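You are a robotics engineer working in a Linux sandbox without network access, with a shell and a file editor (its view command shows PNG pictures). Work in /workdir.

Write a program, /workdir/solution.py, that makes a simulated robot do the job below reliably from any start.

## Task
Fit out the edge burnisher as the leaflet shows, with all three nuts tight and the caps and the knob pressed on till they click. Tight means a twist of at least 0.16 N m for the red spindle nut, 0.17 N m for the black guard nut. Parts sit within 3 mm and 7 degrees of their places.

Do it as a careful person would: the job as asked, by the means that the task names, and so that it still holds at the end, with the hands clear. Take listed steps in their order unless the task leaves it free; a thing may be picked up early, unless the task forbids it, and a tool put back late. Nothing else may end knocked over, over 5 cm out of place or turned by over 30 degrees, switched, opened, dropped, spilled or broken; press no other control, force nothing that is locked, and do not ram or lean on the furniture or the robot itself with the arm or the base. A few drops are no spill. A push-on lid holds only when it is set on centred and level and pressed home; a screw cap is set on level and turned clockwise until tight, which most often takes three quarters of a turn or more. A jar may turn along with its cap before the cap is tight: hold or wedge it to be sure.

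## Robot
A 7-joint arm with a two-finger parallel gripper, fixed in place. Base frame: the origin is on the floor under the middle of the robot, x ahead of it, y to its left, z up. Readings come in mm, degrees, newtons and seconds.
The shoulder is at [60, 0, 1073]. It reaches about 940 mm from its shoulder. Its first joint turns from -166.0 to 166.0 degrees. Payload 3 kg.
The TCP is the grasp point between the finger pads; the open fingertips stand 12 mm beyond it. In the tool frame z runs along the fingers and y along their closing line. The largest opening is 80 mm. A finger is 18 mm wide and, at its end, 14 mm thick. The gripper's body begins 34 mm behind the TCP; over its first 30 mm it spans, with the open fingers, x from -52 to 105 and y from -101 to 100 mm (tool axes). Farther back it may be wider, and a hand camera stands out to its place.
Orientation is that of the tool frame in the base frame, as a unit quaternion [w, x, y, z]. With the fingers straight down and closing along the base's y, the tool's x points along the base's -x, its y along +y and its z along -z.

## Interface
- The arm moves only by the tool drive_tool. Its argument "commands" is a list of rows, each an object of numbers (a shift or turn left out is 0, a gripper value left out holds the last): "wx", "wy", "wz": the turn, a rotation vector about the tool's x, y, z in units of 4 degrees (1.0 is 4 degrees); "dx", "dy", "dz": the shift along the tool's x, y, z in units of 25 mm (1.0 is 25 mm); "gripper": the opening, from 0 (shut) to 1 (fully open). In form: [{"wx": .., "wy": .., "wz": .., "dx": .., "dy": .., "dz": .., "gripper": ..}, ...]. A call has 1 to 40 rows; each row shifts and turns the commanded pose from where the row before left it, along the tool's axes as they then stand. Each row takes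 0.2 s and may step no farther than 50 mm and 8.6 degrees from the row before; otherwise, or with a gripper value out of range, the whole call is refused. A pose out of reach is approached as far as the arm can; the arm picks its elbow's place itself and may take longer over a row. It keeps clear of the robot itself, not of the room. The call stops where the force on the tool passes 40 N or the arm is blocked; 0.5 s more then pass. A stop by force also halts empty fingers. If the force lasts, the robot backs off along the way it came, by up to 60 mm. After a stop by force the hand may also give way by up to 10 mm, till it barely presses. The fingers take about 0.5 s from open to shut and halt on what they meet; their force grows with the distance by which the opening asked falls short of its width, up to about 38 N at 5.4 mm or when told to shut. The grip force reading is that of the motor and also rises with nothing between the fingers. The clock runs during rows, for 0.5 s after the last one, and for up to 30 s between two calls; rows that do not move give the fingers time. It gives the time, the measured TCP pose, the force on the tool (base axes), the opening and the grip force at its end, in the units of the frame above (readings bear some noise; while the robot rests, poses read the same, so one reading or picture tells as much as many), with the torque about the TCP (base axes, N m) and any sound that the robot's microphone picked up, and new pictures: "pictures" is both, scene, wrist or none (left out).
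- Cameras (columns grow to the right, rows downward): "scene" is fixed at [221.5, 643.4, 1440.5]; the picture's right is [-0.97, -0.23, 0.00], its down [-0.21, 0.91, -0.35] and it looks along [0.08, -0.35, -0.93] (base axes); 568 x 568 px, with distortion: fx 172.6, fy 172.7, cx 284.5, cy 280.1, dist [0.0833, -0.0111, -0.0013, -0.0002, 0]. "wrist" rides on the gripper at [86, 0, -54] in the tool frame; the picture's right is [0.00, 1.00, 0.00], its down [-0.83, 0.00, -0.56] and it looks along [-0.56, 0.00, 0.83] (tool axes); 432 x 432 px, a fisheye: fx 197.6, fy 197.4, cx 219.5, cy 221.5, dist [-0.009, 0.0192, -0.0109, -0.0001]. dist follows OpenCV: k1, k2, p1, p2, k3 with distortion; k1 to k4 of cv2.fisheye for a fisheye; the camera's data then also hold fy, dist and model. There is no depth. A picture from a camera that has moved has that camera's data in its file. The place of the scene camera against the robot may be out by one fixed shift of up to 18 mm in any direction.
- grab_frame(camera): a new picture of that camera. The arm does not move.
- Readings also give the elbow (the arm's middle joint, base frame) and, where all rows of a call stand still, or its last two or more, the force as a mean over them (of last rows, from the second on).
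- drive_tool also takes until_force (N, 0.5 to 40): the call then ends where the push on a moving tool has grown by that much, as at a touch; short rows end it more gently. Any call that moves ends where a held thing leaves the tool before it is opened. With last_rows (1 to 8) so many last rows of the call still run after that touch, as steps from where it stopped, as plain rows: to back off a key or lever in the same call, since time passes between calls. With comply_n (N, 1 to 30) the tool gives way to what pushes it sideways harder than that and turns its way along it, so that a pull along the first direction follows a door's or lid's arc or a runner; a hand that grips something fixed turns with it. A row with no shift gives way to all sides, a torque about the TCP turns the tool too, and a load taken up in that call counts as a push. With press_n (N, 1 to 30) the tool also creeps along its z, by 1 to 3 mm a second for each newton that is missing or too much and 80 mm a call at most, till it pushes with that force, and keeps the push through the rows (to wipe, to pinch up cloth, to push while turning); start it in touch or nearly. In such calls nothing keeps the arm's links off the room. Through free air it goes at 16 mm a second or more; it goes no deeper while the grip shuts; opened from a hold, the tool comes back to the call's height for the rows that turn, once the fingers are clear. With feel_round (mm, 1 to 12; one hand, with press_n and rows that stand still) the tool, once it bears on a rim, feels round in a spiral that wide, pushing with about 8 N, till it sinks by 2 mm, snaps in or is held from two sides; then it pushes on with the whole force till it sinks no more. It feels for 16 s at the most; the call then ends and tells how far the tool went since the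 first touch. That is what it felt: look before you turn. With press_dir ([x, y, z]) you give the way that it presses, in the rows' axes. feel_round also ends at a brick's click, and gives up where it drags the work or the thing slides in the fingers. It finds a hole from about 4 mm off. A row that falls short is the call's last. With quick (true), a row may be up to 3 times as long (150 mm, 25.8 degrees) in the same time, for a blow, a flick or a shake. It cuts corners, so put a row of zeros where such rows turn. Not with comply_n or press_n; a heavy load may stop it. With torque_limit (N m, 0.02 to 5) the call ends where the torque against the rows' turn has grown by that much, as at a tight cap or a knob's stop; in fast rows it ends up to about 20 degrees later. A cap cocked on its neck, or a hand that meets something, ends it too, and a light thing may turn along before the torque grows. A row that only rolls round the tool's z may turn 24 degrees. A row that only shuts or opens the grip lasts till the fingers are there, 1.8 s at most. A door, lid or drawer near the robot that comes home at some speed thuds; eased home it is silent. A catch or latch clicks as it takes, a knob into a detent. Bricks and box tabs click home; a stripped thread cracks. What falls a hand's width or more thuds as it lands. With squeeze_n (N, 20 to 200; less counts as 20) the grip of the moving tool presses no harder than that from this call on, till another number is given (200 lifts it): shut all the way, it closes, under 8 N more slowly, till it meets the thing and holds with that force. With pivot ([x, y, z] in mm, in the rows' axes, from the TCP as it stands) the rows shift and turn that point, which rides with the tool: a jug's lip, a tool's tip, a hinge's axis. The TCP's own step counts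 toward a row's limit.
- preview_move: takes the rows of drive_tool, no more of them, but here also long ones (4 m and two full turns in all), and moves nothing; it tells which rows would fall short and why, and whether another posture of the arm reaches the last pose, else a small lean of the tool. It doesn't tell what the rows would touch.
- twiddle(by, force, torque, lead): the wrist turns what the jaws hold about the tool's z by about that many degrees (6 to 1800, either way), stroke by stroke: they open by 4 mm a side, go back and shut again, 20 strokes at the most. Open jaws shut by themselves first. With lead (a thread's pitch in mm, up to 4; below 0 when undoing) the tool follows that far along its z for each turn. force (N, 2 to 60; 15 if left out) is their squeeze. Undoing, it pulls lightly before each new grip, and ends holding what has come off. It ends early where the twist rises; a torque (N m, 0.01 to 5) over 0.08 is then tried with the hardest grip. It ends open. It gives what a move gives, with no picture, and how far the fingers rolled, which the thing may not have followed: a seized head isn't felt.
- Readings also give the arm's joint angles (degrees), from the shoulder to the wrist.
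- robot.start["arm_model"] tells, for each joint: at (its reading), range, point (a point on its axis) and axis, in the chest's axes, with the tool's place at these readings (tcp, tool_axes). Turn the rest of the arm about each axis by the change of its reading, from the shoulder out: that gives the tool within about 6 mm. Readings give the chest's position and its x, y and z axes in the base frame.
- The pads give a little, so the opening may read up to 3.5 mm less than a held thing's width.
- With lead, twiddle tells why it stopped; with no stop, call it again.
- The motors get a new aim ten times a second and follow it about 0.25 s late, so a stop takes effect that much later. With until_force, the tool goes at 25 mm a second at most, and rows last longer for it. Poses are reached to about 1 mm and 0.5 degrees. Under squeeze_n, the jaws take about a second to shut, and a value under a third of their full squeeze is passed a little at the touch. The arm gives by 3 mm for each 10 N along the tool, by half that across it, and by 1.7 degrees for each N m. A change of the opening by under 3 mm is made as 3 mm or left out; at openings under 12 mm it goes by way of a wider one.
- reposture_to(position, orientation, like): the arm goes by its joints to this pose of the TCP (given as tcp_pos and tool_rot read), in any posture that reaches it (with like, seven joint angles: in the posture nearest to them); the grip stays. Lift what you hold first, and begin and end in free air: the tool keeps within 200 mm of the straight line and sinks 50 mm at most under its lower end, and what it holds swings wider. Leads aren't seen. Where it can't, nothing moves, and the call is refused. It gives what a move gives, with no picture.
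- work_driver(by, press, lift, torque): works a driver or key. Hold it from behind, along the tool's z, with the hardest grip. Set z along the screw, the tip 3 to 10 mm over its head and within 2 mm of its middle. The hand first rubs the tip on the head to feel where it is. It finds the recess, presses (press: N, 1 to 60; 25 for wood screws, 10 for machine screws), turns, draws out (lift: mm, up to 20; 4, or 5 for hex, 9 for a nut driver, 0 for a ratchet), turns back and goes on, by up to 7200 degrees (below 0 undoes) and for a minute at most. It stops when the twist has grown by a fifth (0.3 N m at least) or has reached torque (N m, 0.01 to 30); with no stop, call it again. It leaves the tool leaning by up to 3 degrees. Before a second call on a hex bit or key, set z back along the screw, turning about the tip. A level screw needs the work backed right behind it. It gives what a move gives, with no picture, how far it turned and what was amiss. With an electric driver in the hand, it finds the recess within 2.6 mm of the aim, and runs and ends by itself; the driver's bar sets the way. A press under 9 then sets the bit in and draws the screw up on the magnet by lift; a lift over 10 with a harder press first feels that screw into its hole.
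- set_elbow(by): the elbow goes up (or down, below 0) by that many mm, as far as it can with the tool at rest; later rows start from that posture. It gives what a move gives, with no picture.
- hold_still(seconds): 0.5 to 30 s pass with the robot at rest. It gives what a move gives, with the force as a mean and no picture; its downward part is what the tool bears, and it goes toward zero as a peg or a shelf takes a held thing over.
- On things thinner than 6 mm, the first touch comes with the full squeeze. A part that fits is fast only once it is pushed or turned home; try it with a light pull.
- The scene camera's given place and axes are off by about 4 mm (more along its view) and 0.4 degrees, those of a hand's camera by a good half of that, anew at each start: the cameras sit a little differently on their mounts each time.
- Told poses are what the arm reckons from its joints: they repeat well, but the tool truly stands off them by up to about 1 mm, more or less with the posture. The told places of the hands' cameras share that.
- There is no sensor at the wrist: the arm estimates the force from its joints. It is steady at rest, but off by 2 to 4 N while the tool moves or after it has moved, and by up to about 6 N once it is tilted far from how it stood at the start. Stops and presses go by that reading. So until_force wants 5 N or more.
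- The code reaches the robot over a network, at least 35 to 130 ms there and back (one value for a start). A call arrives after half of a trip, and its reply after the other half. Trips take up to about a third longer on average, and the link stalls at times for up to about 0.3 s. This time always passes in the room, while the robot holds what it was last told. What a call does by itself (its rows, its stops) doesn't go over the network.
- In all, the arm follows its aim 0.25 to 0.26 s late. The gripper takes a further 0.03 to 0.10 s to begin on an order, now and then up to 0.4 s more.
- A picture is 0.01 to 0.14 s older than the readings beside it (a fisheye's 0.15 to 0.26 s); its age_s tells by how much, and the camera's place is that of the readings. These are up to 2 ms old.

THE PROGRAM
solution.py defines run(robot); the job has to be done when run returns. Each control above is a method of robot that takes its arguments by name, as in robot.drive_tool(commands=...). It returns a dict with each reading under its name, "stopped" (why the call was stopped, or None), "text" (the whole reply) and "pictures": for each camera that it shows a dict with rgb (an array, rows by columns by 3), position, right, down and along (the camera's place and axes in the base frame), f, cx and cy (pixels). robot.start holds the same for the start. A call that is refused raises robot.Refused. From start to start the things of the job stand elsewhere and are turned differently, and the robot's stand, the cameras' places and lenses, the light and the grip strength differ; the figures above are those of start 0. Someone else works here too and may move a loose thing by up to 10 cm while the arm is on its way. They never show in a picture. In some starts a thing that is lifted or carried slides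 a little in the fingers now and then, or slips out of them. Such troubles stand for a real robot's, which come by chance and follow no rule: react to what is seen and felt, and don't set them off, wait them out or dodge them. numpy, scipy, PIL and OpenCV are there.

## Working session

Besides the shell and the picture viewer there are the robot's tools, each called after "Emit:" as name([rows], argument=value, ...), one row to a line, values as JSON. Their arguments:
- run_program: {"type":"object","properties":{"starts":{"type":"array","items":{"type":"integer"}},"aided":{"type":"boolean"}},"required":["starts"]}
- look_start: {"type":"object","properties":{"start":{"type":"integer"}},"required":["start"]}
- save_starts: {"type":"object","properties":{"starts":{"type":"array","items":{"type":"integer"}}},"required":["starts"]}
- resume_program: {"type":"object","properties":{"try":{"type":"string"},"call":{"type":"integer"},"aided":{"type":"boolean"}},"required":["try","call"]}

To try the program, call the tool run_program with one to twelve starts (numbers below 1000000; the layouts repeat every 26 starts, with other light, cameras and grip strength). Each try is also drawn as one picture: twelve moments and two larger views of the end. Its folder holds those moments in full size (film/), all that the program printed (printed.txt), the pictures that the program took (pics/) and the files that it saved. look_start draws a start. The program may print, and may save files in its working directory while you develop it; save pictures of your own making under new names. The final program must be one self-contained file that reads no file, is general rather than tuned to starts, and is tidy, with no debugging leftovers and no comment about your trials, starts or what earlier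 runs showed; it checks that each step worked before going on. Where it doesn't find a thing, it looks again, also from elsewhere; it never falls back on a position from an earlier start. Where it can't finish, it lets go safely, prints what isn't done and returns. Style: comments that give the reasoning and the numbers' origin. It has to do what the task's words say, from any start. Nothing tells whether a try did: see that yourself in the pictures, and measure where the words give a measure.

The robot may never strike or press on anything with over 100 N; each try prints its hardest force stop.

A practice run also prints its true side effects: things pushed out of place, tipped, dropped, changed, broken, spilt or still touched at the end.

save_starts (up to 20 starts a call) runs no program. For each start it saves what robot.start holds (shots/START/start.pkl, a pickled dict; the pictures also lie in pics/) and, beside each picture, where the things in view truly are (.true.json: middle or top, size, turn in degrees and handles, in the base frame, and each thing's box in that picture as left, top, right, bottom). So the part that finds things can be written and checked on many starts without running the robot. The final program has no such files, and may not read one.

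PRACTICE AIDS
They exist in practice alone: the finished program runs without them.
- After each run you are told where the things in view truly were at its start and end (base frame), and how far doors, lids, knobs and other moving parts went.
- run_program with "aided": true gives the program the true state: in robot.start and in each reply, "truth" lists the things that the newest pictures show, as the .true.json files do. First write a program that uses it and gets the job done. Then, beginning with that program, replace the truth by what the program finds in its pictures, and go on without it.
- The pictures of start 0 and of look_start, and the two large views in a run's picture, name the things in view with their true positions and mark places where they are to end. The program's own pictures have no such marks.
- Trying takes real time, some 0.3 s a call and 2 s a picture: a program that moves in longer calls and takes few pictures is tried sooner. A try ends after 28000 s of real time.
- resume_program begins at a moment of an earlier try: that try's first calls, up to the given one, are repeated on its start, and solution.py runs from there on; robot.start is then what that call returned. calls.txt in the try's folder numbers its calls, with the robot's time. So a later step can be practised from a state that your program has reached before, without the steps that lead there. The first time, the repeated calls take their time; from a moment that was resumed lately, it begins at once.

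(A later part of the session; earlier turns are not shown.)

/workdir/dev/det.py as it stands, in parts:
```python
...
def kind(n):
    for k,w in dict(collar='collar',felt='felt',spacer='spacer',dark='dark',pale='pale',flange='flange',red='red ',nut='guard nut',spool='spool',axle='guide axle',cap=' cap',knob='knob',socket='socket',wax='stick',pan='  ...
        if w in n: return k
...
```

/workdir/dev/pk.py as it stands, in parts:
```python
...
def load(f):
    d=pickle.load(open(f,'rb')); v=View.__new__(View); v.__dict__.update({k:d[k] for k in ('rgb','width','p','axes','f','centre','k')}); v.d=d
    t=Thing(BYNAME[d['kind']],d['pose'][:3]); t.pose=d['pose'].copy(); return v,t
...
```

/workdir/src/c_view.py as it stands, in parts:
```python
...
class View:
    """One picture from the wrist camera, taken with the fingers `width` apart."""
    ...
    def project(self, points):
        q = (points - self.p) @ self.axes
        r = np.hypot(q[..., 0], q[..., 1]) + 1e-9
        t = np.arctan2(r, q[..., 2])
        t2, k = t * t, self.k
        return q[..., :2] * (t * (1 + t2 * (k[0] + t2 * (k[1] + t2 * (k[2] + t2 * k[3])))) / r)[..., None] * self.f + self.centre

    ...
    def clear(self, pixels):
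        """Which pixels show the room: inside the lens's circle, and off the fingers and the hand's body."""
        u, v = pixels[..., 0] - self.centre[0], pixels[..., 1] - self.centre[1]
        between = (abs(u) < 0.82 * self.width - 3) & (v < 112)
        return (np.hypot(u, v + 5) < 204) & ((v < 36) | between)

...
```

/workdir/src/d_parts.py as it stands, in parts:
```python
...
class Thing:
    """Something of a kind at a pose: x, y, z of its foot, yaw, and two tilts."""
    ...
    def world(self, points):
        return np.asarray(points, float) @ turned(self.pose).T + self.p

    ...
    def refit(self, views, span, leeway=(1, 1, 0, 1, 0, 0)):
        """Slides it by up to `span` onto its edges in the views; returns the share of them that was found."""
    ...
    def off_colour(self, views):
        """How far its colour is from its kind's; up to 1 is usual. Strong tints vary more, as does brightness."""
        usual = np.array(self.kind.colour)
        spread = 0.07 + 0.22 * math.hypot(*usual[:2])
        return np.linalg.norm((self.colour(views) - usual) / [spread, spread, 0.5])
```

Emit:
resume_program(try="033_start29", call=814)

```text
start 29: the program ran to its end; ended at 3357 s after 520 calls; force stops 0; side effects: eb wing1 is still touched; picture: runs/035_start29/film.png
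truly, at the start (base frame, mm): steel drive collar middle [779.0, 244.0, 745.0], turned 113.0 degrees; white felt wheel middle [468.0, 534.0, 748.0], turned -145.0 degrees; brass wheel spacer middle [536.0, 183.0, 745.0], turned -119.0 degrees; dark wide-groove wheel middle [523.0, 263.0, 751.0], turned 145.0 degrees; pale three-groove wheel middle [723.0, 569.0, 751.0], turned -154.0 degrees; black top flange middle [528.0, 352.0, 744.0], turned -40.0 degrees; grey dust pan middle [702.0, 400.0, 757.0], turned 96.0 degrees; yellow guard middle [847.0, -294.0, 786.0], turned 107.0 degrees; steel guide axle middle [607.0, -342.0, 773.0], turned -95.0 degrees; white guide spool middle [451.0, 77.0, 756.0], turned 10.0 degrees; steel guide axle middle [757.0, 135.0, 773.0], turned 42.0 degrees; white guide spool middle [489.0, -82.0, 756.0], turned 174.0 degrees; brass wax socket middle [446.0, -297.0, 758.0], turned -11.0 degrees; orange wax stick middle [791.0, 12.0, 766.0], turned -102.0 degrees; red spindle nut middle [549.0, 416.0, 747.0], turned 33.0 degrees; blue axle cap middle [506.0, 42.0, 746.0], turned 152.0 degrees
truly, at the end (base frame, mm): white felt wheel middle [653.0, 100.0, 818.0], turned 157.0 degrees; dark wide-groove wheel middle [653.0, 100.0, 847.0], turned -106.0 degrees; pale three-groove wheel middle [653.0, 100.0, 869.0], turned 36.0 degrees; black top flange middle [653.0, 100.0, 884.0], turned -71.0 degrees; grey dust pan middle [606.0, 101.0, 765.0], turned -90.0 degrees; yellow guard middle [703.0, 101.0, 846.0], turned -89.0 degrees; steel guide axle middle [607.0, -342.0, 773.0], turned -95.0 degrees; white guide spool middle [471.0, -179.0, 756.0], turned -31.0 degrees; steel guide axle middle [757.0, 135.0, 773.0], turned 42.0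 degrees; white guide spool middle [489.0, -82.0, 756.0], turned 174.0 degrees; brass wax socket middle [446.0, -297.0, 758.0], turned -11.0 degrees; orange wax stick middle [791.0, 12.0, 766.0], turned -102.0 degrees; red spindle nut middle [653.0, 100.0, 897.0], turned -3.0 degrees; blue axle cap middle [506.0, 42.0, 746.0], turned 152.0 degrees; black guard nut middle [703.0, 32.0, 811.0], turned 135.0 degrees; blue axle cap middle [790.0, -141.0, 746.0], turned 88.0 degrees
```

```bash
cd /workdir; cut -c1-170 runs/035_start29/log.txt | awk 'NR<=8 || NR%12==0'; grep -c TROUBLE runs/035_start29/log.txt
```

```text
0 [703.3, 168.5, 820.6] [-0.8, -1.5, 2.9] 0.18 [702.4, 169.5, 820.1] stops so far: 4, the hardest at 40 N
1 [703.7, 168.7, 820.6] [2.0, 0.6, 4.3] 0.3 [703.1, 169.0, 820.1] stops so far: 4, the hardest at 40 N
2 [703.4, 168.6, 820.9] [2.3, -1.4, 0.7] 0.08 [702.6, 168.9, 820.3] stops so far: 4, the hardest at 40 N
3 [703.5, 168.5, 821.2] [2.6, -1.0, 1.6] 0.05 [702.6, 169.2, 820.7] stops so far: 4, the hardest at 40 N
4 [704.0, 168.5, 820.6] [6.7, -1.4, 0.5] 0.03 [702.6, 169.1, 820.1] stops so far: 4, the hardest at 40 N
5 [704.1, 168.8, 821.1] [3.2, -1.6, 4.1] 0.01 [702.9, 168.8, 820.5] stops so far: 4, the hardest at 40 N
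6 [704.1, 168.8, 820.9] [4.7, -2.6, 1.4] 0.0 [702.5, 169.3, 819.7] stops so far: 4, the hardest at 40 N
7 [704.3, 168.8, 820.9] [5.8, -2.8, 3.5] 0.08 [702.9, 169.1, 820.5] stops so far: 4, the hardest at 40 N
11 [704.9, 168.9, 820.7] [5.9, -1.1, 2.3] 0.27 [702.6, 169.0, 820.1] stops so far: 4, the hardest at 40 N
23 [703.6, 168.7, 820.8] [0.3, -2.0, 3.7] 0.01 [702.3, 168.8, 819.7] stops so far: 4, the hardest at 40 N
35 [703.5, 168.5, 820.9] [-0.9, -4.2, 3.5] -0.26 [702.9, 169.2, 820.3] stops so far: 4, the hardest at 40 N
47 [703.2, 168.4, 820.6] [1.5, -0.9, 1.9] -0.05 [702.6, 169.4, 819.5] stops so far: 4, the hardest at 40 N
59 [703.4, 168.6, 820.9] [3.0, -1.6, 3.0] 0.11 [702.9, 169.3, 819.9] stops so far: 4, the hardest at 40 N
71 [703.8, 168.8, 820.9] [0.3, -0.2, 3.2] 0.2 [703.2, 169.5, 820.0] stops so far: 4, the hardest at 40 N
83 [704.6, 168.9, 820.9] [4.7, -0.2, 2.0] 0.28 [702.6, 169.3, 820.3] stops so far: 4, the hardest at 40 N
95 [704.0, 168.5, 821.0] [1.7, 0.5, 1.7] 0.18 [702.9, 169.1, 820.3] stops so far: 4, the hardest at 40 N
107 [703.7, 168.7, 821.0] [2.4, -0.5, 3.5] -0.01 [703.1, 169.3, 820.1] stops so far: 4, the hardest at 40 N
119 [703.6, 168.4, 820.8] [1.2, -2.8, 3.4] -0.19 [702.7, 169.0, 819.8] stops so far: 4, the hardest at 40 N
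0
```

```bash
cd /workdir; for d in runs/033_start*; do echo -n "${d#runs/033_start}: "; grep -E " wind | stroke [0-9]|turns" $d/log.txt | sed -E 's/^[0-9]+ c[0-9]+ +//; s/wind stopped in row ([0-9]+).*/S\1/; s/wind None/-/; s/stroke ([0-9]+) \[(.*) (.*)\]/| \1@\3/' | tr '\n' ' '; echo; done; grep -c SLID runs/033_start*/log.txt | tr '\n' ' '; grep -h "grasp_force" runs/033_start*/log.txt | head -0
```

```text
19: | 110@35 | 110@35 | 110@35 | 110@35 | 110@35 
26: | 75@-25 | 75@-25 | 75@-25 | 75@-25 | 75@-25 
27: | 105@30 | 105@30 | 105@30 | 105@30 | 105@30 
28: | 110@35 S5 S3 S3 turns 7.07 | 110@30 | 110@30 | 110@30 S3 S2 - S3 S2 S2 turns 7.95 
29: | 110@35 | 110@35 | 110@35 | 110@35 S3 S7 S3 turns 7.07 | 110@30 | 110@30 | 110@30 | 110@30 S14 S15 - S15 S17 S2 turns 7.95 
30: | 110@35 S3 S3 S3 turns 7.07 | 110@30 | 110@30 | 110@30 | 110@30 | 110@30 
31: | 110@30 | 110@30 | 110@30 | 110@30 | 110@30 
32: | 110@35 S3 S3 S4 turns 7.07 | 110@30 | 110@30 S6 S9 - - S11 S3 S13 turns 8.24 
33: | 110@30 S2 S3 S3 turns 7.07 | 105@25 | 105@25 | 105@25 | 105@25 | 105@25 
34: | 110@30 | 110@30 | 110@30 | 110@30 | 110@30 
35: | 100@-25 | 100@-25 S3 S5 S6 turns 6.93 | 110@30 | 110@30 S14 S2 - - S2 S2 S17 turns 8.24 
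37: | 110@30 S2 S2 S3 turns 7.07 | 110@30 | 110@30 S14 S2 S2 turns 7.07 
runs/033_start19/log.txt:0 runs/033_start26/log.txt:0 runs/033_start27/log.txt:0 runs/033_start28/log.txt:0 runs/033_start29/log.txt:0 runs/033_start30/log.txt:0 runs/033_start31/log.txt:0 runs/033_start32/log.txt:0 runs/033_start33/log.txt:0 runs/033_start34/log.txt:0 runs/033_start35/log.txt:0 runs/033_start37/log.txt:1 
```

```bash
cd /workdir; for f in runs/0{2[0-9],33}_start*/log.txt; do awk -v F=$f '/ == /{k=$4" "$5} / aim /{a=$0} / down /{d=$0} / felt \[/{sub(/^[0-9]+ c[0-9]+ +/,"",a); sub(/^[0-9]+ c[0-9]+ +/,"",d); print substr(F,6,11), k, "|", a, "|", d, "|", $3,$4,$5,$6}' $f; done 2>/dev/null | cut -c1-200
```

```text
021_start2/ guard nut | aim [-0.06 0.14 20.91] | down True [-0.16 0.14 17.21] F [0 2.6 0.8] | felt [0.32 -0.92 10.81]
023_start1/ guide axle | aim [0.12 0.21 2.48] | down True [-0.28 0.31 -1.72] F [-0.5 1.2 1] | felt [0.09 -0.78 -19.01]
023_start1/ speed knob | aim [0.37 0.41 13.72] | down True [0.77 0.41 9.02] F [0 1 1] | felt [0.93 0.2 2.02]
023_start1/ wax socket | aim [0.7 -0.26 3.4] | down True [0.4 0.14 -3.7] F [0.6 0.7 1.7] | felt [-0.16 0.39 -19.9]
023_start10 spindle nut | aim [-0.15 0.16 110.09] | down True [0.06 0.23 107.29] F [-0.1 1.4 0.2] | felt [0.43 -0.45 98.09]
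023_start3/ axle cap | aim [-0.16 0.04 50.55] | down True [-0.06 0.54 43.35] F [-2.8 -0.9 1.7] | felt [-0.34 0.97 43.14]
023_start3/ axle cap | aim [0.18 -0.04 49.69] | down True [-0.24 0.91 43.18] F [-1.4 -1.1 1.6] | felt [0.2 0.55 42.98]
023_start3/ axle cap | aim [0.54 -0.51 49.77] | down True [0.34 -0.01 43.47] F [-2.6 0.3 0.9] | felt [-0.39 0.74 43.17]
023_start3/ axle cap | aim [0.05 0.13 49.68] | down True [0.35 0.33 43.28] F [-3.4 -0.5 -0.1] | felt [0.43 0.65 43.08]
023_start3/ speed knob | aim [0 0.19 13.59] | down True [0.3 0.59 8.09] F [-1.8 -0.8 -0.8] | felt [0.7 -0.12 1.09]
023_start4/ speed knob | aim [-0.16 0.17 13.56] | down True [0.14 0.37 8.56] F [0.7 0.4 0.6] | felt [0.25 -0.65 1.66]
023_start4/ wax socket | aim [-0.77 0.6 2.84] | down True [-0.67 0.4 -1.16] F [-0.3 0.7 0.2] | felt [-0.31 0.55 -20.06]
023_start6/ spindle nut | aim [0.09 0.15 111.69] | down True [0.02 0.37 106.09] F [1.3 -1.9 -1] | felt [0.05 -0.67 96.89]
023_start6/ guide axle | aim [0.3 0.56 2.42] | down True [-0.41 -0.08 -1.68] F [3.2 -2.1 0.9] | felt [-0.37 0.15 -19.28]
023_start6/ speed knob | aim [-0.35 0.44 13.69] | down True [0.38 0.59 9.3] F [-0.1 -0.9 1] | felt [0.92 0.4 1.89]
023_start7/ guard nut | aim [-0.09 0.23 21.18] | down True [0.19 0.37 16.38] F [1.3 1 2.6] | felt [0.94 -0.24 8.97]
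023_start7/ axle cap | aim [-0.79 0.1 50.83] | down True [-0.21 0.14 47.03] F [2.1 1.6 0.9] | felt [1.61 3.3 42.13]
023_start8/ spindle nut | aim [-0.56 0.64 111.05] | down True [-0.14 0.49 106.65] F [-0.8 0.5 0.4] | felt [-0.03 -0.27 97.05]
023_start8/ axle cap | aim [-0.11 -0.03 50.56] | down True [0.25 0.89 47.96] F [0.4 0 1] | felt [1.07 0.51 43.25]
023_start8/ axle cap | aim [-0.4 -0.24 49.57] | down True [0.02 0.8 46.97] F [0.7 1.1 -1] | felt [0.29 0.35 42.68]
023_start8/ speed knob | aim [0.54 0.85 12.29] | down True [0.33 0.64 8.89] F [0.8 -1 -1] | felt [0.31 0.01 1.6]
027_start11 guard nut | aim [-0.02 0.22 20.63] | down True [0.12 -0.06 16.13] F [-1 -0.4 2.5] | felt [-0.05 -0.6 9.83]
027_start11 guide axle | aim [-0.13 0.21 3.14] | down True [-0.2 0.42 -1.86] F [-0.3 -0.4 3.1] | felt [0.36 0.14 -19.77]
027_start12 guide axle | aim [-0.21 0.46 3.72] | down True [-0.18 -0.07 -1.88] F [-0.9 -0.2 -0.4] | felt [0.31 -0.3 -20.19]
027_start12 speed knob | aim [-0.59 0.05 14.37] | down True [0.41 0.05 8.47] F [-1 -1.3 1.1] | felt [0.61 -0.26 1.57]
027_start14 wax stick | aim [0.56 0.13 19.17] | down True [0.16 -0.27 14.17] F [-1.3 -0.4 -1.1] | felt [-1.78 -0.94 -15.92]
027_start15 felt wheel | aim [0.23 0.05 111.14] | down True [0.23 -0.09 107.04] F [1.6 2 0.2] | felt [1.08 -1.05 87.54]
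027_start16 guide axle | aim [-0.05 0.3 2.7] | down True [0.21 0.93 -0.8] F [-1.1 -1.1 1.4] | felt [0.69 0.96 -18.51]
027_start16 guide spool | aim [0.01 0.1 50.64] | down True [0.24 0.24 49.15] F [-2 1.2 -1.5] | felt [0.2 -0.7 11.45]
027_start16 axle cap | aim [-0.86 -0.22 50.67] | down True [-0.79 0.56 47.67] F [-2.4 -0.9 -1] | felt [4.15 4.09 42.96]
027_start16 speed knob | aim [0.16 0.13 14.66] | down True [1.22 0.62 10.06] F [-1.2 -0.7 -0.3] | felt [1.8 0.49 3.26]
033_start26 spindle nut | aim [-0.48 0.01 111.4] | down True [-0.45 -0.16 106.3] F [0 0.2 -0.7] | felt [-0.82 -0.34 97.2]
033_start28 spindle nut | aim [0.14 0.07 110.5] | down True [-0.06 0.27 106.3] F [-2.1 1.1 -0.4] | felt [0.12 -0.39 97.6]
033_start29 guide axle | aim [-0.81 1.01 2.61] | down True [-0.41 0.91 -1.49] F [-0.2 -0.5 1.9] | felt [2.02 0.18 -19.09]
033_start30 spindle nut | aim [0.36 0.14 110.97] | down True [0.26 0.14 106.77] F [-1.5 -1.2 -0.1] | felt [0.05 -0.96 97.88]
033_start31 spindle nut | aim [0.03 -0.12 110.85] | down True [0.24 -0.33 105.75] F [-1.3 1.2 1.2] | felt [-0.25 -0.69 97.25]
033_start32 guide spool | aim [0.69 0.07 49.96] | down True [0.25 0.55 47.96] F [-1.4 1.3 1.2] | felt [-2.5 -0.68 8.66]
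033_start33 guard nut | aim [-0.07 0.1 21.05] | down True [0.14 0.03 17.15] F [-0.1 -3.1 1.8] | felt [0.56 -0.76 10.45]
033_start34 dark wheel | aim [0.08 0.14 109.78] | down True [0.58 0.07 106.78] F [-1.1 -0.8 -0.6] | felt [1.11 -1.74 60.68]
033_start34 spindle nut | aim [0.15 -0.05 110.73] | down True [0.07 -0.01 106.23] F [-1 -1.8 0.9] | felt [-0.06 -0.63 97.42]
033_start35 wax socket | aim [-0.16 -0.07 2.54] | down True [-0.16 -0.21 -3.56] F [1 1 0.8] | felt [-0.12 0.19 -19.77]
033_start37 guard nut | aim [-0.25 0.04 20.53] | down True [-0.1 -0.24 16.43] F [-0.4 1.3 -0.9] | felt [-0.34 -0.83 10.23]
033_start37 guard nut | aim [-0.06 0.24 21.74] | down True [0.09 0.1 17.64] F [1.3 -0.1 0.6] | felt [0.72 -0.73 11.34]
033_start37 guide axle | aim [-0.25 0.44 3.16] | down True [0.03 0.01 -1.44] F [0.8 1 0.4] | felt [0.44 -0.44 -19.23]
033_start37 speed knob | aim [-0.53 0.69 11.9] | down True [-0.32 0.48 11] F [-1 3.4 -0.1] | felt [2.45 -0.99 2.61]
```

```bash
cd /workdir; grep -E "TROUBLE.*(left the tool|slipped|slid too)|SLID" runs/0{1,2,3}*_start*/log.txt | sed -E 's/runs\///; s/\/log.txt//; s/stopped in row//; s/the held thing left the tool/LEFT/' | cut -c1-130; echo; grep -E "TROUBLE.*(moved|not where|did not close)" runs/0{2,3}*_start*/log.txt | sed -E 's/runs\///; s/\/log.txt//' | cut -c1-100
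```

```text
023_start1:156 c88  TROUBLE dust pan: the dust pan has slipped
023_start1:202 c114  TROUBLE dust pan: the dust pan has slipped
023_start13:1720 c847  TROUBLE speed knob: the speed knob has slipped
023_start4:163 c88  TROUBLE dust pan: the dust pan has slipped
023_start6:170 c96  TROUBLE dust pan: the dust pan has slipped
023_start7:298 c176  TROUBLE pale wheel: a move ended early:  9: LEFT; the commanded pose is now the measured one
023_start7:1257 c565  TROUBLE guide axle: the guide axle has slipped
027_start0:152 c81  TROUBLE dust pan: a move ended early:  16: LEFT; the commanded pose is now the measured on at [133.8 601.5 839
027_start16:1444 c720  TROUBLE guide axle: a move ended early:  4: LEFT; the commanded pose is now the measured one at [599.5 538.
027_start16:1791 c937  TROUBLE wax stick: a move ended early:  3: LEFT; the commanded pose is now the measured one at [435.4 235.2
027_start16:1802 c943  TROUBLE wax stick: the wax stick has slipped at [430.63 234.46 804] [-44.91 -0.23] [33.8 15.3 -1.3 148.1 -0
027_start17:182 c103  TROUBLE dust pan: a move ended early:  4: LEFT; the commanded pose is now the measured one at [302.1 740.1 9
027_start18:1618 c843 p106 check 0.36 SLID moved [0.1 0.38 -4.58 0 -0.04 -0.06] w 19.70 ERR [0.5 -0.1 -0.7]
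027_start9:182 c108  TROUBLE drive collar: a move ended early:  6: LEFT; the commanded pose is now the measured one at [392.7 512.
033_start32:299 c167  TROUBLE felt wheel:  14: LEFT at [206.1 617.1 953.9] [-243.69 -30.37] [35.7 20.9 40.8 123.6 22.4 19.2 -64.3]
033_start37:140 c78  TROUBLE dust pan:  3: LEFT at [434.9 315.4 790.9] [54.92 0] [45.3 22.7 -4.4 138.2 4.7 19.2 -18.2]
033_start37:425 c253  TROUBLE dark wheel:  3: LEFT at [451.3 684.4 781.5] [-155.15 11.87] [58.4 62.1 4.2 66.9 -15.9 42.4 -133.9]
033_start37:2041 c963 p100 check 0.60 SLID moved [-0.02 0.09 -4.52 0 -0.07 0] w 26.50

023_start13:169 c91  TROUBLE dust pan: the fingers did not close on the spindle nut
023_start3:190 c100  TROUBLE drive collar: the fingers did not close on the drive collar
023_start5:234 c138  TROUBLE spacer: the fingers did not close on the spacer
027_start0:252 c141  TROUBLE dust pan: the fingers did not close on the dust pan at [414.4 660.45 76
027_start0:394 c225  TROUBLE dust pan: the fingers did not close on the dust pan at [412.64 659.41 7
027_start0:466 c267  TROUBLE dust pan: the fingers did not close on the dust pan at [411.07 658.44 7
027_start11:141 c82  TROUBLE dust pan: the drive collar has been moved at [360.85 367.29 806.63] [45
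027_start12:109 c62  TROUBLE dust pan: the wax socket has been moved at [565.78 -53.06 833.06] [40.0
027_start18:276 c167  TROUBLE spacer: the spacer has been moved at [291.57 336.55 806.72] [75 -0.03]
027_start9:418 c261  TROUBLE top flange: the fingers did not close on the top flange at [215.75 518.
033_start28:1327 c578  TROUBLE guard nut: the fingers did not close on the guard nut at [552.89 167.
033_start31:111 c66  TROUBLE dust pan: the dust pan has been moved at [420.02 700.52 830.88] [-174.0
033_start35:2162 c999  TROUBLE wax socket: the fingers did not close on the wax socket at [617.49 11grep: runs/01*_start*/log.txt: No such file or directory
```

```bash
cd /workdir; awk '$2 ~ /^c(7[0-7][0-9]|9[2-9][0-9])$/' runs/027_start16/log.txt | cut -c1-200 | head -70; echo; awk '$2 ~ /^c(5[5-9][0-9]|6[0-1][0-9])$/' runs/023_start7/log.txt | cut -c1-200 | head -30
```

```text
1420 c702  aim [-0.05 0.3 2.7]
1421 c703  down True [0.21 0.93 -0.8] F [-1.1 -1.1 1.4]
1421 c704  STOPPED drive_tool stopped in row 10: it sank and bears again, or is held from two sides; the commanded pose is now the measured one
1421 c704  TEXT tcp_pos: [411.0, 446.4, 830.5] | contact_force: [-1.0, -0.2, 0.6] | mean force: [-0.79, -2.57, 6.13] | wrist_torque: [-0.01, -0.06, 0.11] | gripper_width: 7.9 | grasp_force: 32.0 | the
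1425 c704  felt [0.69 0.96 -18.51]
1425 c705  down False [0.76 0.89 -18.51] F [-1.5 -0.9 3.5]
1428 c708 p069 height 0.00 0.46 0.67 ERR [-1.2 -0.9 0]
1428 c708  == guide axle
1433 c711 p070 look guide axle share 0.40 colour 0.41 moved [0.27 -0.78 0 0 0 0] ERR [-1.5 -0.7 0]
1437 c715 p071 near 0.39 0.49 ERR [-1.5 -0.7 0]
1441 c718 p072 grip 0.40 z 740.51 w 7.90 lean 0 score 18.50 17.40 ERR [-0.1 -0.5 0.5]
1442 c720  STOPPED drive_tool stopped in row 4: the held thing left the tool; the commanded pose is now the measured one
1442 c720  heard: thud
1444 c720  TROUBLE guide axle: a move ended early: stopped in row 4: the held thing left the tool; the commanded pose is now the measured one at [599.5 538.6 964.8] [74.89 0] [43.7 46.6 2 64.1 -1.6 69
1444 c720  == guide axle
1485 c752  resurvey 
1497 c755 p073 look guide axle share 0.43 colour 0.43 moved [0.38 -0.06 0 0 0 0] ERR [-1.7 -0.3 0]
1502 c759 p074 near 0.37 0.58 ERR [-1.7 -0.3 0]
1506 c762 p075 grip 0.41 z 740.07 w 7.90 lean 0 score 18.50 17.40 ERR [-0.7 -0.2 0.1]
1507 c764  NEW steel guide axle [305 552 966] [18 18 67] tcp [600 542 815]
1512 c765  NEW steel guide axle [304 552 847] [18 18 67] tcp [304 552 983]
1514 c766 p076 check 0.25  moved [0.22 0.12 0.26 0 -0.18 0.2] w 7.90 ERR [-0.1 0.2 -0.3]
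1514 c766  deck [0.06 -0.14 -0.53] -0.01
1522 c773  aim [-0.97 -0.27 3.47]
1525 c774  down True [-0.05 0.37 -18.13] F [-0.9 -0.5 2.2]
1527 c777 p077 height 0.00 0.39 0.99 ERR [-0.2 0.2 0]
1527 c777  == guide spool
1768 c922  aim [0.18 -0.22 3.65]
1772 c923  down False [0.59 -0.16 -19.25] F [-1.6 -0.9 4.7]
1775 c926 p107 height 0.00 0.51 1.60 ERR [-0.8 -1.1 0]
1775 c926  == wax stick
1780 c929 p108 look wax stick share 0.69 colour 1.10 moved [-0.14 0.06 0 0 0 0] ERR [-1.2 -0.3 -0.2]
1785 c933 p109 near 0.48 0.66 ERR [-1.2 -0.3 -0.2]
1789 c936 p110 grip 0.53 z 739.96 w 20.00 lean 0 score 17.64 9.50 ERR [-0.1 -0.5 -0.2]
1789 c937  STOPPED drive_tool stopped in row 3: the held thing left the tool; the commanded pose is now the measured one
1791 c937  TROUBLE wax stick: a move ended early: stopped in row 3: the held thing left the tool; the commanded pose is now the measured one at [435.4 235.2 811.9] [74.79 -0.16] [42 14.5 -8.6 147.7 7.
1791 c937  == wax stick
1802 c943  set True [431.59 234.32 756.97]
1802 c943  TROUBLE wax stick: the wax stick has slipped at [430.63 234.46 804] [-44.91 -0.23] [33.8 15.3 -1.3 148.1 -0.2 16.6 77.6]
1802 c943  == wax stick
1845 c975  resurvey 
1854 c978 p111 look wax stick share 0.68 colour 1.16 moved [0.19 -0.02 0 0 0 0] ERR [-1.1 0.1 -0.2]
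1858 c982 p112 near 0.47 0.64 ERR [-1.1 0.1 -0.2]
1863 c985 p113 grip 0.49 z 739.71 w 20.00 lean 0 score 17.64 9.50 ERR [1 -0.1 -0.5]
1864 c987  NEW orange wax stick [302 619 960] [21 21 52] tcp [435 236 812]
1868 c988  NEW orange wax stick [302 618 855] [21 21 52] tcp [302 619 981]
1871 c989 p114 check 0.37  moved [0.28 0.71 0.24 0 -0.02 0.01] w 20.00 ERR [-1.1 -0.8 -0.7]
1871 c989  deck [0.07 -0.13 -0.16] 0.01
1879 c996  aim [-0.41 0.83 18.72]
1883 c997  down False [-0.36 1.13 -15.99] F [-1.5 0 2.7]

1238 c550  twists [-0.02 0.03 -0.04 0.01 0.07 0 -0.01 0.08 0.08 -0.01 0.08 0.04 0.03 -0.03 -0.02 -0.03 0.04 0 0.01 0 0.34 0.39 0.24 0.12] ['heard: thud', 'heard: thud']
1239 c552 p067 height -0.71 0.58
1239 c552  == guide axle
1244 c555 p068 look guide axle share 0.45 colour 1.83 moved [-0.43 -1.02 0 0 0 0] ERR [-1.2 -0.8 0]
1251 c560 p069 grip 0.37 z 747.22 w 7.80 lean 0 score 18.50 18.50 ERR [-1 -0.7 0.2]
1253 c562 p070 held 0.16 [0.61 0.31 -49.97 -109.96 -0.04 -0.19] moved [0.15 0.33 0.11 0 -0.04 0.06] ERR [-0.9 -0.4 0]
1253 c563  NEW steel guide axle [481 376 872] [18 18 67] tcp [599 224 822]
1257 c565 p071 check 0.08 moved [-0.04 0.14 -0.01 0 -0.01 0.03] w 7.80 ERR [-0.1 -0.4 0.1]
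1257 c565  TROUBLE guide axle: the guide axle has slipped
1258 c567  NEW steel guide axle [418 248 873] [18 18 67] tcp [481 375 874]
1264 c569 p072 carried 7.80 ERR [-1.7 0.4 -0.1]
1268 c570  set True [417.54 248.6 740.33]
1271 c572  == guide axle
1277 c575 p073 look guide axle share 0.51 colour 1.66 moved [0.61 -0.03 0 0 0 0] ERR [-0.9 -0.4 0]
1284 c580 p074 grip 0.47 z 740.44 w 7.80 lean 0 score 17.40 18.50 ERR [0.3 -0.4 0.4]
1286 c582 p075 held 0.25 [0.32 -0.03 -49.26 -49.94 -0 -0.1] moved [0.07 -0.09 0 0 -0 -0.03] ERR [0 -0.4 0.1]
1290 c585 p076 check 0.15 moved [0.04 0.12 0.03 0 0 0.02] w 7.80 ERR [-0.4 -0.1 -0.2]
1290 c585 p077 deck 0.48 [0.68 -0.5 0.43] 0.00
1296 c590  aim [0.15 -0.03 3.11]
1299 c591  down False [0.15 0.25 -19.29] F [2.4 0.6 2.8]
1301 c594 p078 height 0.14 0.27 ERR [-0.2 0.7 0.1]
1301 c594  == guide axle
1306 c597 p079 look guide axle share 0.33 colour 0.13 moved [0.66 -0.24 0 0 0 0] ERR [-0.1 0.3 0]
1315 c602 p080 grip 0.32 z 739.26 w 8.10 lean 25 score 18.50 18.50 ERR [0.3 0.1 -0.7]
1316 c604 p081 held 0.21 [0.29 -0.13 -52.27 129.96 -0.02 0.25] moved [0.11 -0.02 0.08 0 -0.02 0.09] ERR [-0.1 0.5 -0.6]
1316 c605  NEW steel guide axle [375 481 962] [18 18 67] tcp [833 318 817]
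1321 c606  NEW steel guide axle [375 481 842] [18 18 67] tcp [375 481 981]
1323 c607 p082 check 0.34 moved [-0.18 0.47 -0.07 0 -0.06 -0.03] w 8.10 ERR [-0.1 0.3 -0.5]
1323 c607 p083 deck 0.26 [0.35 -1.03 -0.26] 0.01
1325 c609  aim [0.14 -0.03 3.2]
```

```bash
cd /workdir; cat src/c_view.py src/e_find.py
```

```text
# ---------------------------------------------------------------- pictures

class View:
    """One picture from the wrist camera, taken with the fingers `width` apart."""

    def __init__(self, shot, width):
        self.rgb, self.width = shot["rgb"], width
        u, _, vt = np.linalg.svd(np.array([shot["right"], shot["down"], shot["along"]], float).T)
        self.told = np.array(shot["position"], float), u @ vt
        self.p, self.axes = self.told
        self.f = np.array([shot["f"], shot["fy"]])
        self.centre = np.array([shot["cx"], shot["cy"]])
        self.k = np.array(shot["dist"], float)

    def remount(self, mount):
        """Applies the camera's shift (mm) and turn (degrees) on its mount, in its own axes."""
        p, axes = self.told
        self.p = p + axes @ mount[:3]
        self.axes = axes @ Rotation.from_rotvec(mount[3:], degrees=True).as_matrix()
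        return self

    def seen_from(self, origin, axes):
        """The same picture, with its camera given in another frame."""
        view = copy.copy(self)
        view.p, view.axes = (self.p - origin) @ axes, axes.T @ self.axes
        return view

    def project(self, points):
        q = (points - self.p) @ self.axes
        r = np.hypot(q[..., 0], q[..., 1]) + 1e-9
        t = np.arctan2(r, q[..., 2])
        t2, k = t * t, self.k
        return q[..., :2] * (t * (1 + t2 * (k[0] + t2 * (k[1] + t2 * (k[2] + t2 * k[3])))) / r)[..., None] * self.f + self.centre

    def on_level(self, pixels, z):
        """Where the rays through these pixels meet the level z."""
        matrix = np.array([[self.f[0], 0, self.centre[0]], [0, self.f[1], self.centre[1]], [0, 0, 1]])
        xy = cv2.fisheye.undistortPoints(np.asarray(pixels, float).reshape(-1, 1, 2), matrix, self.k)[:, 0]
        rays = np.c_[xy, np.ones(len(xy))] @ self.axes.T
        return self.p + rays * ((z - self.p[2]) / np.minimum(rays[:, 2], -1e-3))[:, None]

    def clear(self, pixels):
        """Which pixels show the room: inside the lens's circle, and off the fingers and the hand's body."""
        u, v = pixels[..., 0] - self.centre[0], pixels[..., 1] - self.centre[1]
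        between = (abs(u) < 0.82 * self.width - 3) & (v < 112)
        return (np.hypot(u, v + 5) < 204) & ((v < 36) | between)

    def sample(self, image, pixels, how=cv2.INTER_LINEAR):
        grid = pixels.reshape(-1, pixels.shape[-2], 2).astype(np.float32)
        return cv2.remap(image, grid, None, how).reshape(pixels.shape[:-1] + image.shape[2:])

    @cached_property
    def tones(self):
        """The picture on a scale that weighs dark and bright edges more alike."""
        return np.sqrt(cv2.GaussianBlur(self.rgb.astype(np.float32), (0, 0), 0.6) + 4)

    @cached_property
    def gradients(self):
        return [cv2.Sobel(self.tones, -1, 1 - i, i, scale=1 / 8) for i in (0, 1)]

    @cached_property
    def colours(self):
        """Per pixel, against the bench's wood: log of red/green, of blue/green, and of brightness.
        The wood is the commonest warm colour in sight, so this takes out the camera's cast, and its
        brightness is taken locally, which takes out soft shadows."""
        logs = np.log(cv2.GaussianBlur(self.rgb.astype(np.float32), (0, 0), 0.7) + 6)
        tint, bright = logs[..., [0, 2]] - logs[..., [1]], logs[..., 1]
        room = self.clear(np.dstack(np.indices(bright.shape)[::-1]))
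        hand = np.median(tint[-50:-25, 170:270], (0, 1))        # the hand's body is a neutral grey
        seen = tint[room]
        wood = hand + [0.095, -0.14]                            # and the wood is this much warmer
        for radius in (0.12, 0.06):
            near = np.linalg.norm(seen - wood, axis=1) < radius
            wood = np.median(seen[near], 0) if near.sum() > 500 else wood
        tint = tint - wood
        weight = (room & (np.linalg.norm(tint, axis=2) < 0.07)).astype(np.float32) + 1e-4
        local = cv2.GaussianBlur(bright * weight, (0, 0), 9) / cv2.GaussianBlur(weight, (0, 0), 9)
        return np.dstack([tint, bright - local]).astype(np.float32)

    @cached_property
    def foreign(self):
        """From 0 on wood to 1 on anything else. The grain strays by about 0.04 in tint."""
        return np.clip(np.linalg.norm(self.colours / np.float32([0.1, 0.11, 0.6]), axis=2) * 1.4 - 0.8, 0, 1)

    def trace(self, points, tangents):
        """The pixels of an outline, and the directions along and across it."""
        pixels = self.project(points)
        along = unit(self.project(points + 0.3 * tangents) - pixels)
        return pixels, along, along[..., ::-1] * [1, -1]

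    def edges(self, points, tangents, reach):
        """For points of an outline: the strongest edge within `reach` pixels across it,
        the direction across, and a weight that is zero where there is no edge."""
        pixels, along, across = self.trace(points, tangents)
        steps = np.arange(-reach - 1, reach + 1.01, 0.5)
        line = pixels[:, None] + steps[:, None] * across[:, None]
        profile = sum(self.sample(self.tones, line + s * along[:, None], cv2.INTER_CUBIC) for s in (-1, 0, 1)) / 3
        slope = np.linalg.norm(profile[:, 2:] - profile[:, :-2], axis=2)
        n, i = np.arange(len(points)), np.argmax(slope[:, 1:-1], 1) + 1
        a, b, c = slope[n, i - 1], slope[n, i], slope[n, i + 1]
        offset = steps[i + 1] + 0.25 * (a - c) / np.minimum(a - 2 * b + c, -1e-6)
        good = (b >= a) & (b >= c) & (b > 0.2) & self.clear(pixels)
        return pixels + across * np.where(good, offset, 0)[:, None], across, np.where(good, np.minimum(b, 1.5) / 1.5, 0)


# ---------------------------------------------------------------- fitting outlines to pictures
# An outline is an array of points with their tangents, n x 6.

def circle(x, y, z, radius, n=24):
    c, s = np.cos(np.arange(n) * 2 * np.pi / n), np.sin(np.arange(n) * 2 * np.pi / n)
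    return np.c_[x + radius * c, y + radius * s, z + 0 * c, -s, c, 0 * c]


def line(a, b, n):
    a, b = np.array(a, float), np.array(b, float)
    return np.c_[a + (np.arange(n)[:, None] + 0.5) / n * (b - a), np.tile(unit(b - a), (n, 1))]


def flanks(eye, x, y, low, high, radius, n=8):
    """The two sides of an upright cylinder as seen from `eye`."""
    gap = eye - [x, y, 0]
    spread = math.degrees(math.acos(min(1.0, radius / (flat(gap) + 1e-6))))
    feet = [[x, y, 0] + radius * heading(bearing(gap) + s * spread) for s in (1, -1)]
    return np.vstack([line(at_height(f, low), at_height(f, high), n) for f in feet])


def turned(pose):
    """The axes of a pose (x, y, z, yaw, tilt about the base's x, tilt about its y)."""
    tilt = Rotation.from_rotvec(pose[..., [4, 5, 3]] * [1, 1, 0], degrees=True)
    return (tilt * Rotation.from_rotvec(pose[..., 3:4] * UP, degrees=True)).as_matrix()


def contrast(views, outline, usual, poses):
    """For poses that lie close to a usual one: how much contrast the outline runs along."""
    axes, score = turned(poses).transpose(0, 2, 1), np.zeros(len(poses))
    for view in views:
        shape = outline((view.p - usual[:3]) @ turned(usual))
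        shape = shape[view.clear(view.project(shape[:, :3] @ turned(usual).T + usual[:3]))]
        if len(shape):
            pixels, _, across = view.trace(shape[:, :3] @ axes + poses[:, None, :3], shape[:, 3:] @ axes)
            slope = sum(view.sample(g, pixels) * across[..., [i]] for i, g in enumerate(view.gradients))
            score += np.sqrt(np.linalg.norm(slope, axis=-1)).sum(1)
    return score


def fit(views, outline, pose, leeway, reaches=(1.5, 1.5), mount=None):
    """Moves a thing's outline onto the edges in the views. `outline(eye)` gives it in the thing's own
    frame, `leeway` how far each number of the pose is expected to be off (0 holds it). With `mount`,
    the camera's mount is fitted too. Returns the pose (and mount), and the share of the outline
    that found an edge within 0.7 pixels, a weak edge counting for less."""
    start = np.r_[pose, [] if mount is None else mount].astype(float)
    leeway = np.r_[leeway, [] if mount is None else [8, 8, 8, 1, 1, 1]].astype(float)
    loose, x, share = np.flatnonzero(leeway), start.copy(), 0.0

    def misses(x, found):
        axes, out = turned(x), []
        for view, (points, edge, across, _) in zip(views, found):
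            if mount is not None:
                view.remount(x[6:])
            out.append(dot(view.project(points @ axes.T + x[:3]) - edge, across))
        return np.concatenate(out)

    for reach in reaches:
        axes, found, in_sight = turned(x), [], 0
        for view in views:
            if mount is not None:
                view.remount(x[6:])
            shape = outline((view.p - x[:3]) @ axes)
            points = shape[:, :3] @ axes.T + x[:3]
            found.append((shape[:, :3], *view.edges(points, shape[:, 3:] @ axes.T, reach)))
            in_sight += view.clear(view.project(points)).sum()
        strength = np.concatenate([f[3] for f in found])
        miss = misses(x, found)
        slopes = np.stack([(misses(x + 0.02 * np.eye(len(x))[i], found) - miss) / 0.02 for i in loose], 1)
        step = np.zeros(len(loose))
        for scale in np.geomspace(reach, reach / 5, 6):
            # Cauchy weights shed the edges of other things. A point counts as good to half a pixel.
            weight = 4 * strength / (1 + ((miss + slopes @ step) / scale) ** 2)
            step = np.linalg.solve(slopes.T * weight @ slopes + np.diag(leeway[loose] ** -2.0),
                                   (start - x)[loose] / leeway[loose] ** 2 - slopes.T * weight @ miss)
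        x[loose] += step
        share = strength[abs(misses(x, found)) < 0.7].sum() / max(in_sight, 20)
    return x, share


# ---------------------------------------------------------------- finding things on the bench

def find_burnisher(view):
    """A first idea of its pose from the largest green patch, or None."""
    red, blue = view.colours[..., 0], view.colours[..., 1]
    green = (red < -0.2) & (red + 0.8 * blue < -0.12) & view.clear(np.dstack(np.indices(red.shape)[::-1]))
    labels, count = ndimage.label(ndimage.binary_opening(green, np.ones((5, 5))))
    if not count:
        return None
    patch = np.argwhere(labels == 1 + np.argmax(np.bincount(labels.ravel())[1:]))[:, ::-1]
    centre, (a, b), yaw = cv2.minAreaRect(view.on_level(patch, DECK - 5)[:, :2].astype(np.float32))
    if not 220 < max(a, b) < 400:
        return None
    yaw = yaw if a > b else yaw - 90
    return Thing(BURNISHER, at_height(centre, DECK), yaw if heading(yaw + 90)[:2] @ centre > 0 else yaw + 180)


class Survey:
    """Maps the bench from several views: a spot is taken only if hardly any view sees wood through it."""

    STEP = 2.0

    def __init__(self, views, burnisher):
        self.views, self.burnisher = views, burnisher
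        self.grid = np.stack(np.meshgrid(np.arange(-700, 700, self.STEP), np.arange(-300, 400, self.STEP), 0), -1)[:, :, 0]
        self.low = self.taken(TABLE + 6)
        labels, _ = ndimage.label(~self.low)
        wood = np.argwhere(labels == 1 + np.argmax(np.bincount(labels.ravel())[1:]))[:, ::-1]
        self.top = cv2.fillConvexPoly(np.zeros(labels.shape, np.uint8), cv2.convexHull(wood.astype(np.int32)), 1) > 0
        self.open = ndimage.binary_erosion(self.top, iterations=2) & (gaps(self.grid, BURNISHER.solids)[0].min(-1) > 4)

    def taken(self, z):
        points, votes = self.burnisher.world(self.grid + (z - DECK) * UP), []
        for view in self.views:
            pixels = view.project(points)
            steep = np.linalg.norm(points - view.p, axis=2) < 1.8 * (view.p[2] - z)
            votes.append(np.where(view.clear(pixels) & steep, view.sample(view.foreign, pixels), 2))
        votes = np.sort(votes, 0)
        return np.take_along_axis(votes, (votes < 2).sum(0, keepdims=True) // 4, 0)[0] > 0.5

    def patches(self):
        labels, count = ndimage.label(ndimage.binary_opening(ndimage.binary_fill_holes(self.low & self.open), iterations=2))
        return [self.grid[labels == i + 1] for i in range(count)]

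    def leaflet(self):
        """Its foot is the straight front edge of the large patch behind the burnisher."""
        patch = max(self.patches(), key=lambda points: (points[:, 1] > 100).sum())
        xs = np.unique(patch[:, 0])
        front = np.array([[x, patch[patch[:, 0] == x, 1].min(), 0] for x in xs])
        tries = [(abs((front - p) @ heading(yaw + 90)) < 4, yaw) for p in front[::10] for yaw in range(-40, 41)]
        on_line, yaw = max(tries, key=lambda t: t[0].sum())
        if on_line.sum() * self.STEP < 150:
            return None
        foot = (front[on_line][0] + front[on_line][-1]) / 2 - 4 * heading(yaw + 90)
        return Thing(LEAFLET, self.burnisher.world(foot + (TABLE - DECK) * UP), self.burnisher.yaw + yaw)

    def standing(self, kind, point, yaw=0.0):
        return Thing(kind, self.burnisher.world(point + (TABLE - DECK) * UP), self.burnisher.yaw + yaw)

    def guesses(self, kinds):
        """Things that might stand on the patches. Round ones stand where a patch is widest; white and
        steel sides can pass for wood, so the levels of an axle's collar and a spool's top count too."""
        for z, group in ((6, [k for k in kinds if k.round]), (23, {AXLE} & kinds), (31, {SPOOL} & kinds)):
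            solid = ndimage.binary_fill_holes(self.taken(TABLE + z) & self.open)
            depth = ndimage.gaussian_filter(ndimage.distance_transform_edt(solid), 1) * self.STEP
            labels, _ = ndimage.label(solid)
            small = np.bincount(labels.ravel())[labels] * self.STEP ** 2 < 15000
            peaks = (depth > ndimage.maximum_filter(depth, 11) - 0.3) & (depth > 2.5) & small
            labels, count = ndimage.label(peaks)
            for spot in ndimage.center_of_mass(peaks, labels, range(1, count + 1)):
                i, j = np.round(spot).astype(int)
                yield from (self.standing(k, self.grid[i, j]) for k in group if abs(k.radius - depth[i, j] - 1.5) < 4 + 0.2 * k.radius)
        for patch in self.patches():
            if 1500 < len(patch) * self.STEP ** 2 < 15000:
                for kind in (k for k in kinds if not k.round):
                    yield from (self.standing(kind, point, yaw) for point, yaw in self.footings(kind, patch))

    def close_guesses(self, kinds, known):
        """Things that touch make one patch, so these are tried all over the patches and round their rims,
        wherever there is room for them. An axle may also hang by its collar on the block."""
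        near = ndimage.binary_dilation(self.low, iterations=3) & self.top
        for kind in kinds:
            for point in self.grid[::3, ::3][near[::3, ::3]]:
                guesses = [self.standing(kind, point + z * UP) for z in ((0, 7) if kind is AXLE else (0,))]
                yield from [g for g in guesses if not any(t.overlaps(g) for t in known if flat(t.p - g.p) < t.kind.radius + 30)][:1]

    def spots(self):
        """Places on the bench top, well away from its edges."""
        inner = ndimage.distance_transform_edt(np.pad(self.top, 1))[1:-1, 1:-1] * self.STEP > 70
        return self.burnisher.world(self.grid[::10, ::10][inner[::10, ::10]] + (TABLE - DECK) * UP)

    def footings(self, kind, patch):
        """The two poses, half a turn apart, in which the kind's footprint covers a patch best."""
        patch, best = patch[::3], []
        for yaws in (range(0, 180, 4), range(180, 360, 4)):
            tries = [(patch.mean(0) + shift * heading(yaw + 90), yaw) for yaw in yaws for shift in range(-16, 17, 4)]
            best.append(max(tries, key=lambda t: (gaps((patch - t[0]) @ rotz(t[1]), kind.solids)[0].min(1) < 1).sum()))
        return best
```

```bash
cd /workdir; cat dev/lib.py | head -60; cat dev/py; python3 - <<'EOF'
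import glob,collections,numpy as np
d=collections.defaultdict(list)
for f in glob.glob('runs/027_*/log.txt')+glob.glob('runs/033_*/log.txt'):
    k=None
    for l in open(f):
        w=l.split()
        if len(w)>2 and w[2]=='==': k=' '.join(w[3:])
        if len(w)>6 and w[3]=='height': d[k].append([float(x) for x in w[4:7]])
for k,v in d.items():
    v=np.array(v); print(f'{k:14s} n={len(v)} rise max {v[:,0].max()} share min/med {v[:,1].min():.2f} {np.median(v[:,1]):.2f} colour med/max {np.nanmedian(v[:,2]):.2f} {np.nanmax(v[:,2]):.2f}')
EOF
```

```text
import glob,pickle,sys,json
for f in sorted(glob.glob('/workdir/src/[a-s]_*.py')): exec(compile(open(f).read(),f,'exec'))
def tile(ims,n,path='/tmp/a.png',gain=1.):
    ims=[np.dstack([i]*3) if i.ndim==2 else i for i in ims]; h=max(i.shape[0] for i in ims); w=max(i.shape[1] for i in ims)
    ims=[np.pad(i,((0,h-i.shape[0]),(0,w-i.shape[1]),(0,0))) for i in ims]
    while len(ims)%n: ims.append(np.zeros_like(ims[0]))
    im=np.vstack([np.hstack(ims[i:i+n]) for i in range(0,len(ims),n)])
    cv2.imwrite(path,np.clip(im[...,::-1]*gain,0,255).astype(np.uint8))
def views(d): return [View(v['shot'],v['width']) for v in d['V']]
def lv(f):
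    d=pickle.load(open(f,'rb')); v=View(d,d['width']); w,x,y,z=d['rot']; v.tcp=np.array(d['tcp']); v.hand=Rotation.from_quat([x,y,z,w]).as_matrix(); return v
def crop(v,P,size=240,pad=8,mark=True):
    px=v.project(P); lo,hi=px.min(0)-pad,px.max(0)+pad; c=(lo+hi)/2; k=size/max(hi-lo)
    M=np.array([[k,0,size/2-k*c[0]],[0,k,size/2-k*c[1]]]); im=cv2.warpAffine(v.rgb,M,(size,size),flags=cv2.INTER_CUBIC); im=np.clip(im*(110/max(np.median(im),40)),0,255).astype(np.uint8)
    if mark:
        for q in (px-c)*k+size/2: cv2.circle(im,tuple(int(round(t)) for t in q),1,(0,255,0),-1)
    return im
#!/bin/sh
cd /workdir; OMP_NUM_THREADS=1 OPENBLAS_NUM_THREADS=1 exec python3 "$@"
dust pan       n=21 rise max 0.0 share min/med 0.00 0.00 colour med/max 0.61 1.92
drive collar   n=21 rise max 0.0 share min/med 0.31 0.43 colour med/max 0.45 0.58
felt wheel     n=21 rise max 0.0 share min/med 0.60 0.72 colour med/max 0.91 1.09
spacer         n=21 rise max 0.0 share min/med 0.31 0.60 colour med/max 0.58 0.95
dark wheel     n=21 rise max 0.0 share min/med 0.37 0.57 colour med/max 0.79 1.13
pale wheel     n=21 rise max 0.0 share min/med 0.34 0.55 colour med/max 0.38 0.81
top flange     n=21 rise max 0.0 share min/med 0.44 0.61 colour med/max 0.90 1.14
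spindle nut    n=21 rise max 0.0 share min/med 0.43 0.58 colour med/max 0.55 1.66
guard          n=20 rise max 0.0 share min/med 0.34 0.42 colour med/max 4.61 4.76
guard nut      n=28 rise max 0.0 share min/med 0.26 0.53 colour med/max 0.75 1.23
guide axle     n=26 rise max 0.0 share min/med 0.18 0.35 colour med/max 0.79 1.08
guide spool    n=26 rise max 0.0 share min/med 0.40 0.53 colour med/max 0.43 0.72
axle cap       n=26 rise max 0.0 share min/med 0.28 0.58 colour med/max 0.69 1.21
speed knob     n=12 rise max 0.0 share min/med 0.11 0.17 colour med/max 0.18 0.48
wax socket     n=12 rise max 0.0 share min/med 0.36 0.45 colour med/max 1.65 1.95
wax stick      n=12 rise max 0.0 share min/med 0.16 0.39 colour med/max 0.52 0.67
```

```bash
cd /workdir; cat > dev/absent.py <<'EOF'
exec(open('dev/lib.py').read())
import collections
res=collections.defaultdict(list)
for run in sorted(glob.glob('runs/027_*')+glob.glob('runs/033_*')):
    w=pickle.load(open(run+'/world.pkl','rb')); B=Thing(BURNISHER,w['fixed'][0][:3],w['fixed'][0][3])
    seats=[Thing(s.kind,B.world([*s.spot,s.home]),B.yaw) for s in STEPS]
    for f in sorted(glob.glob(run+'/p[0-9]*.pkl')):
        d=pickle.load(open(f,'rb'))
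        if d['tag']!='height': continue
        i=min(range(20),key=lambda i:np.linalg.norm(seats[i].p-d['pose'][:3])+100*(seats[i].kind.name!=d['kind']))
        v=View.__new__(View); v.rgb,v.width,v.p,v.axes,v.f,v.centre,v.k=[d[k] for k in 'rgb width p axes f centre k'.split()]
        for j in range(max(i,1),20):
            t=copy.copy(seats[j]); px=v.project(t.world(t.kind.core))
            if j>i and (not v.clear(px).all() or np.linalg.norm(v.p-t.p)>260): continue
            if j>i+1 and STEPS[j].spot==STEPS[j-1].spot: continue
            res[(t.kind.name,j==i)].append((t.refit([v],0,(0.5,0.5,1,0.2,0,0)),t.off_colour([v])))
for k in sorted(res):
    v=np.array(res[k]); print(f'{k[0]:14s} {"THERE " if k[1] else "absent"} n={len(v):3d} share',np.percentile(v[:,0],[0,50,90,100]).round(2),'colour',np.nanpercentile(v[:,1],[0,10,50,100]).round(2))
EOF
dev/py dev/absent.py
```

```text
Traceback (most recent call last):
  File "/workdir/dev/absent.py", line 5, in <module>
    w=pickle.load(open(run+'/world.pkl','rb')); B=Thing(BURNISHER,w['fixed'][0][:3],w['fixed'][0][3])
                  ~~~~^^^^^^^^^^^^^^^^^^^^^^^
FileNotFoundError: [Errno 2] No such file or directory: 'runs/027_start0/world.pkl'
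```

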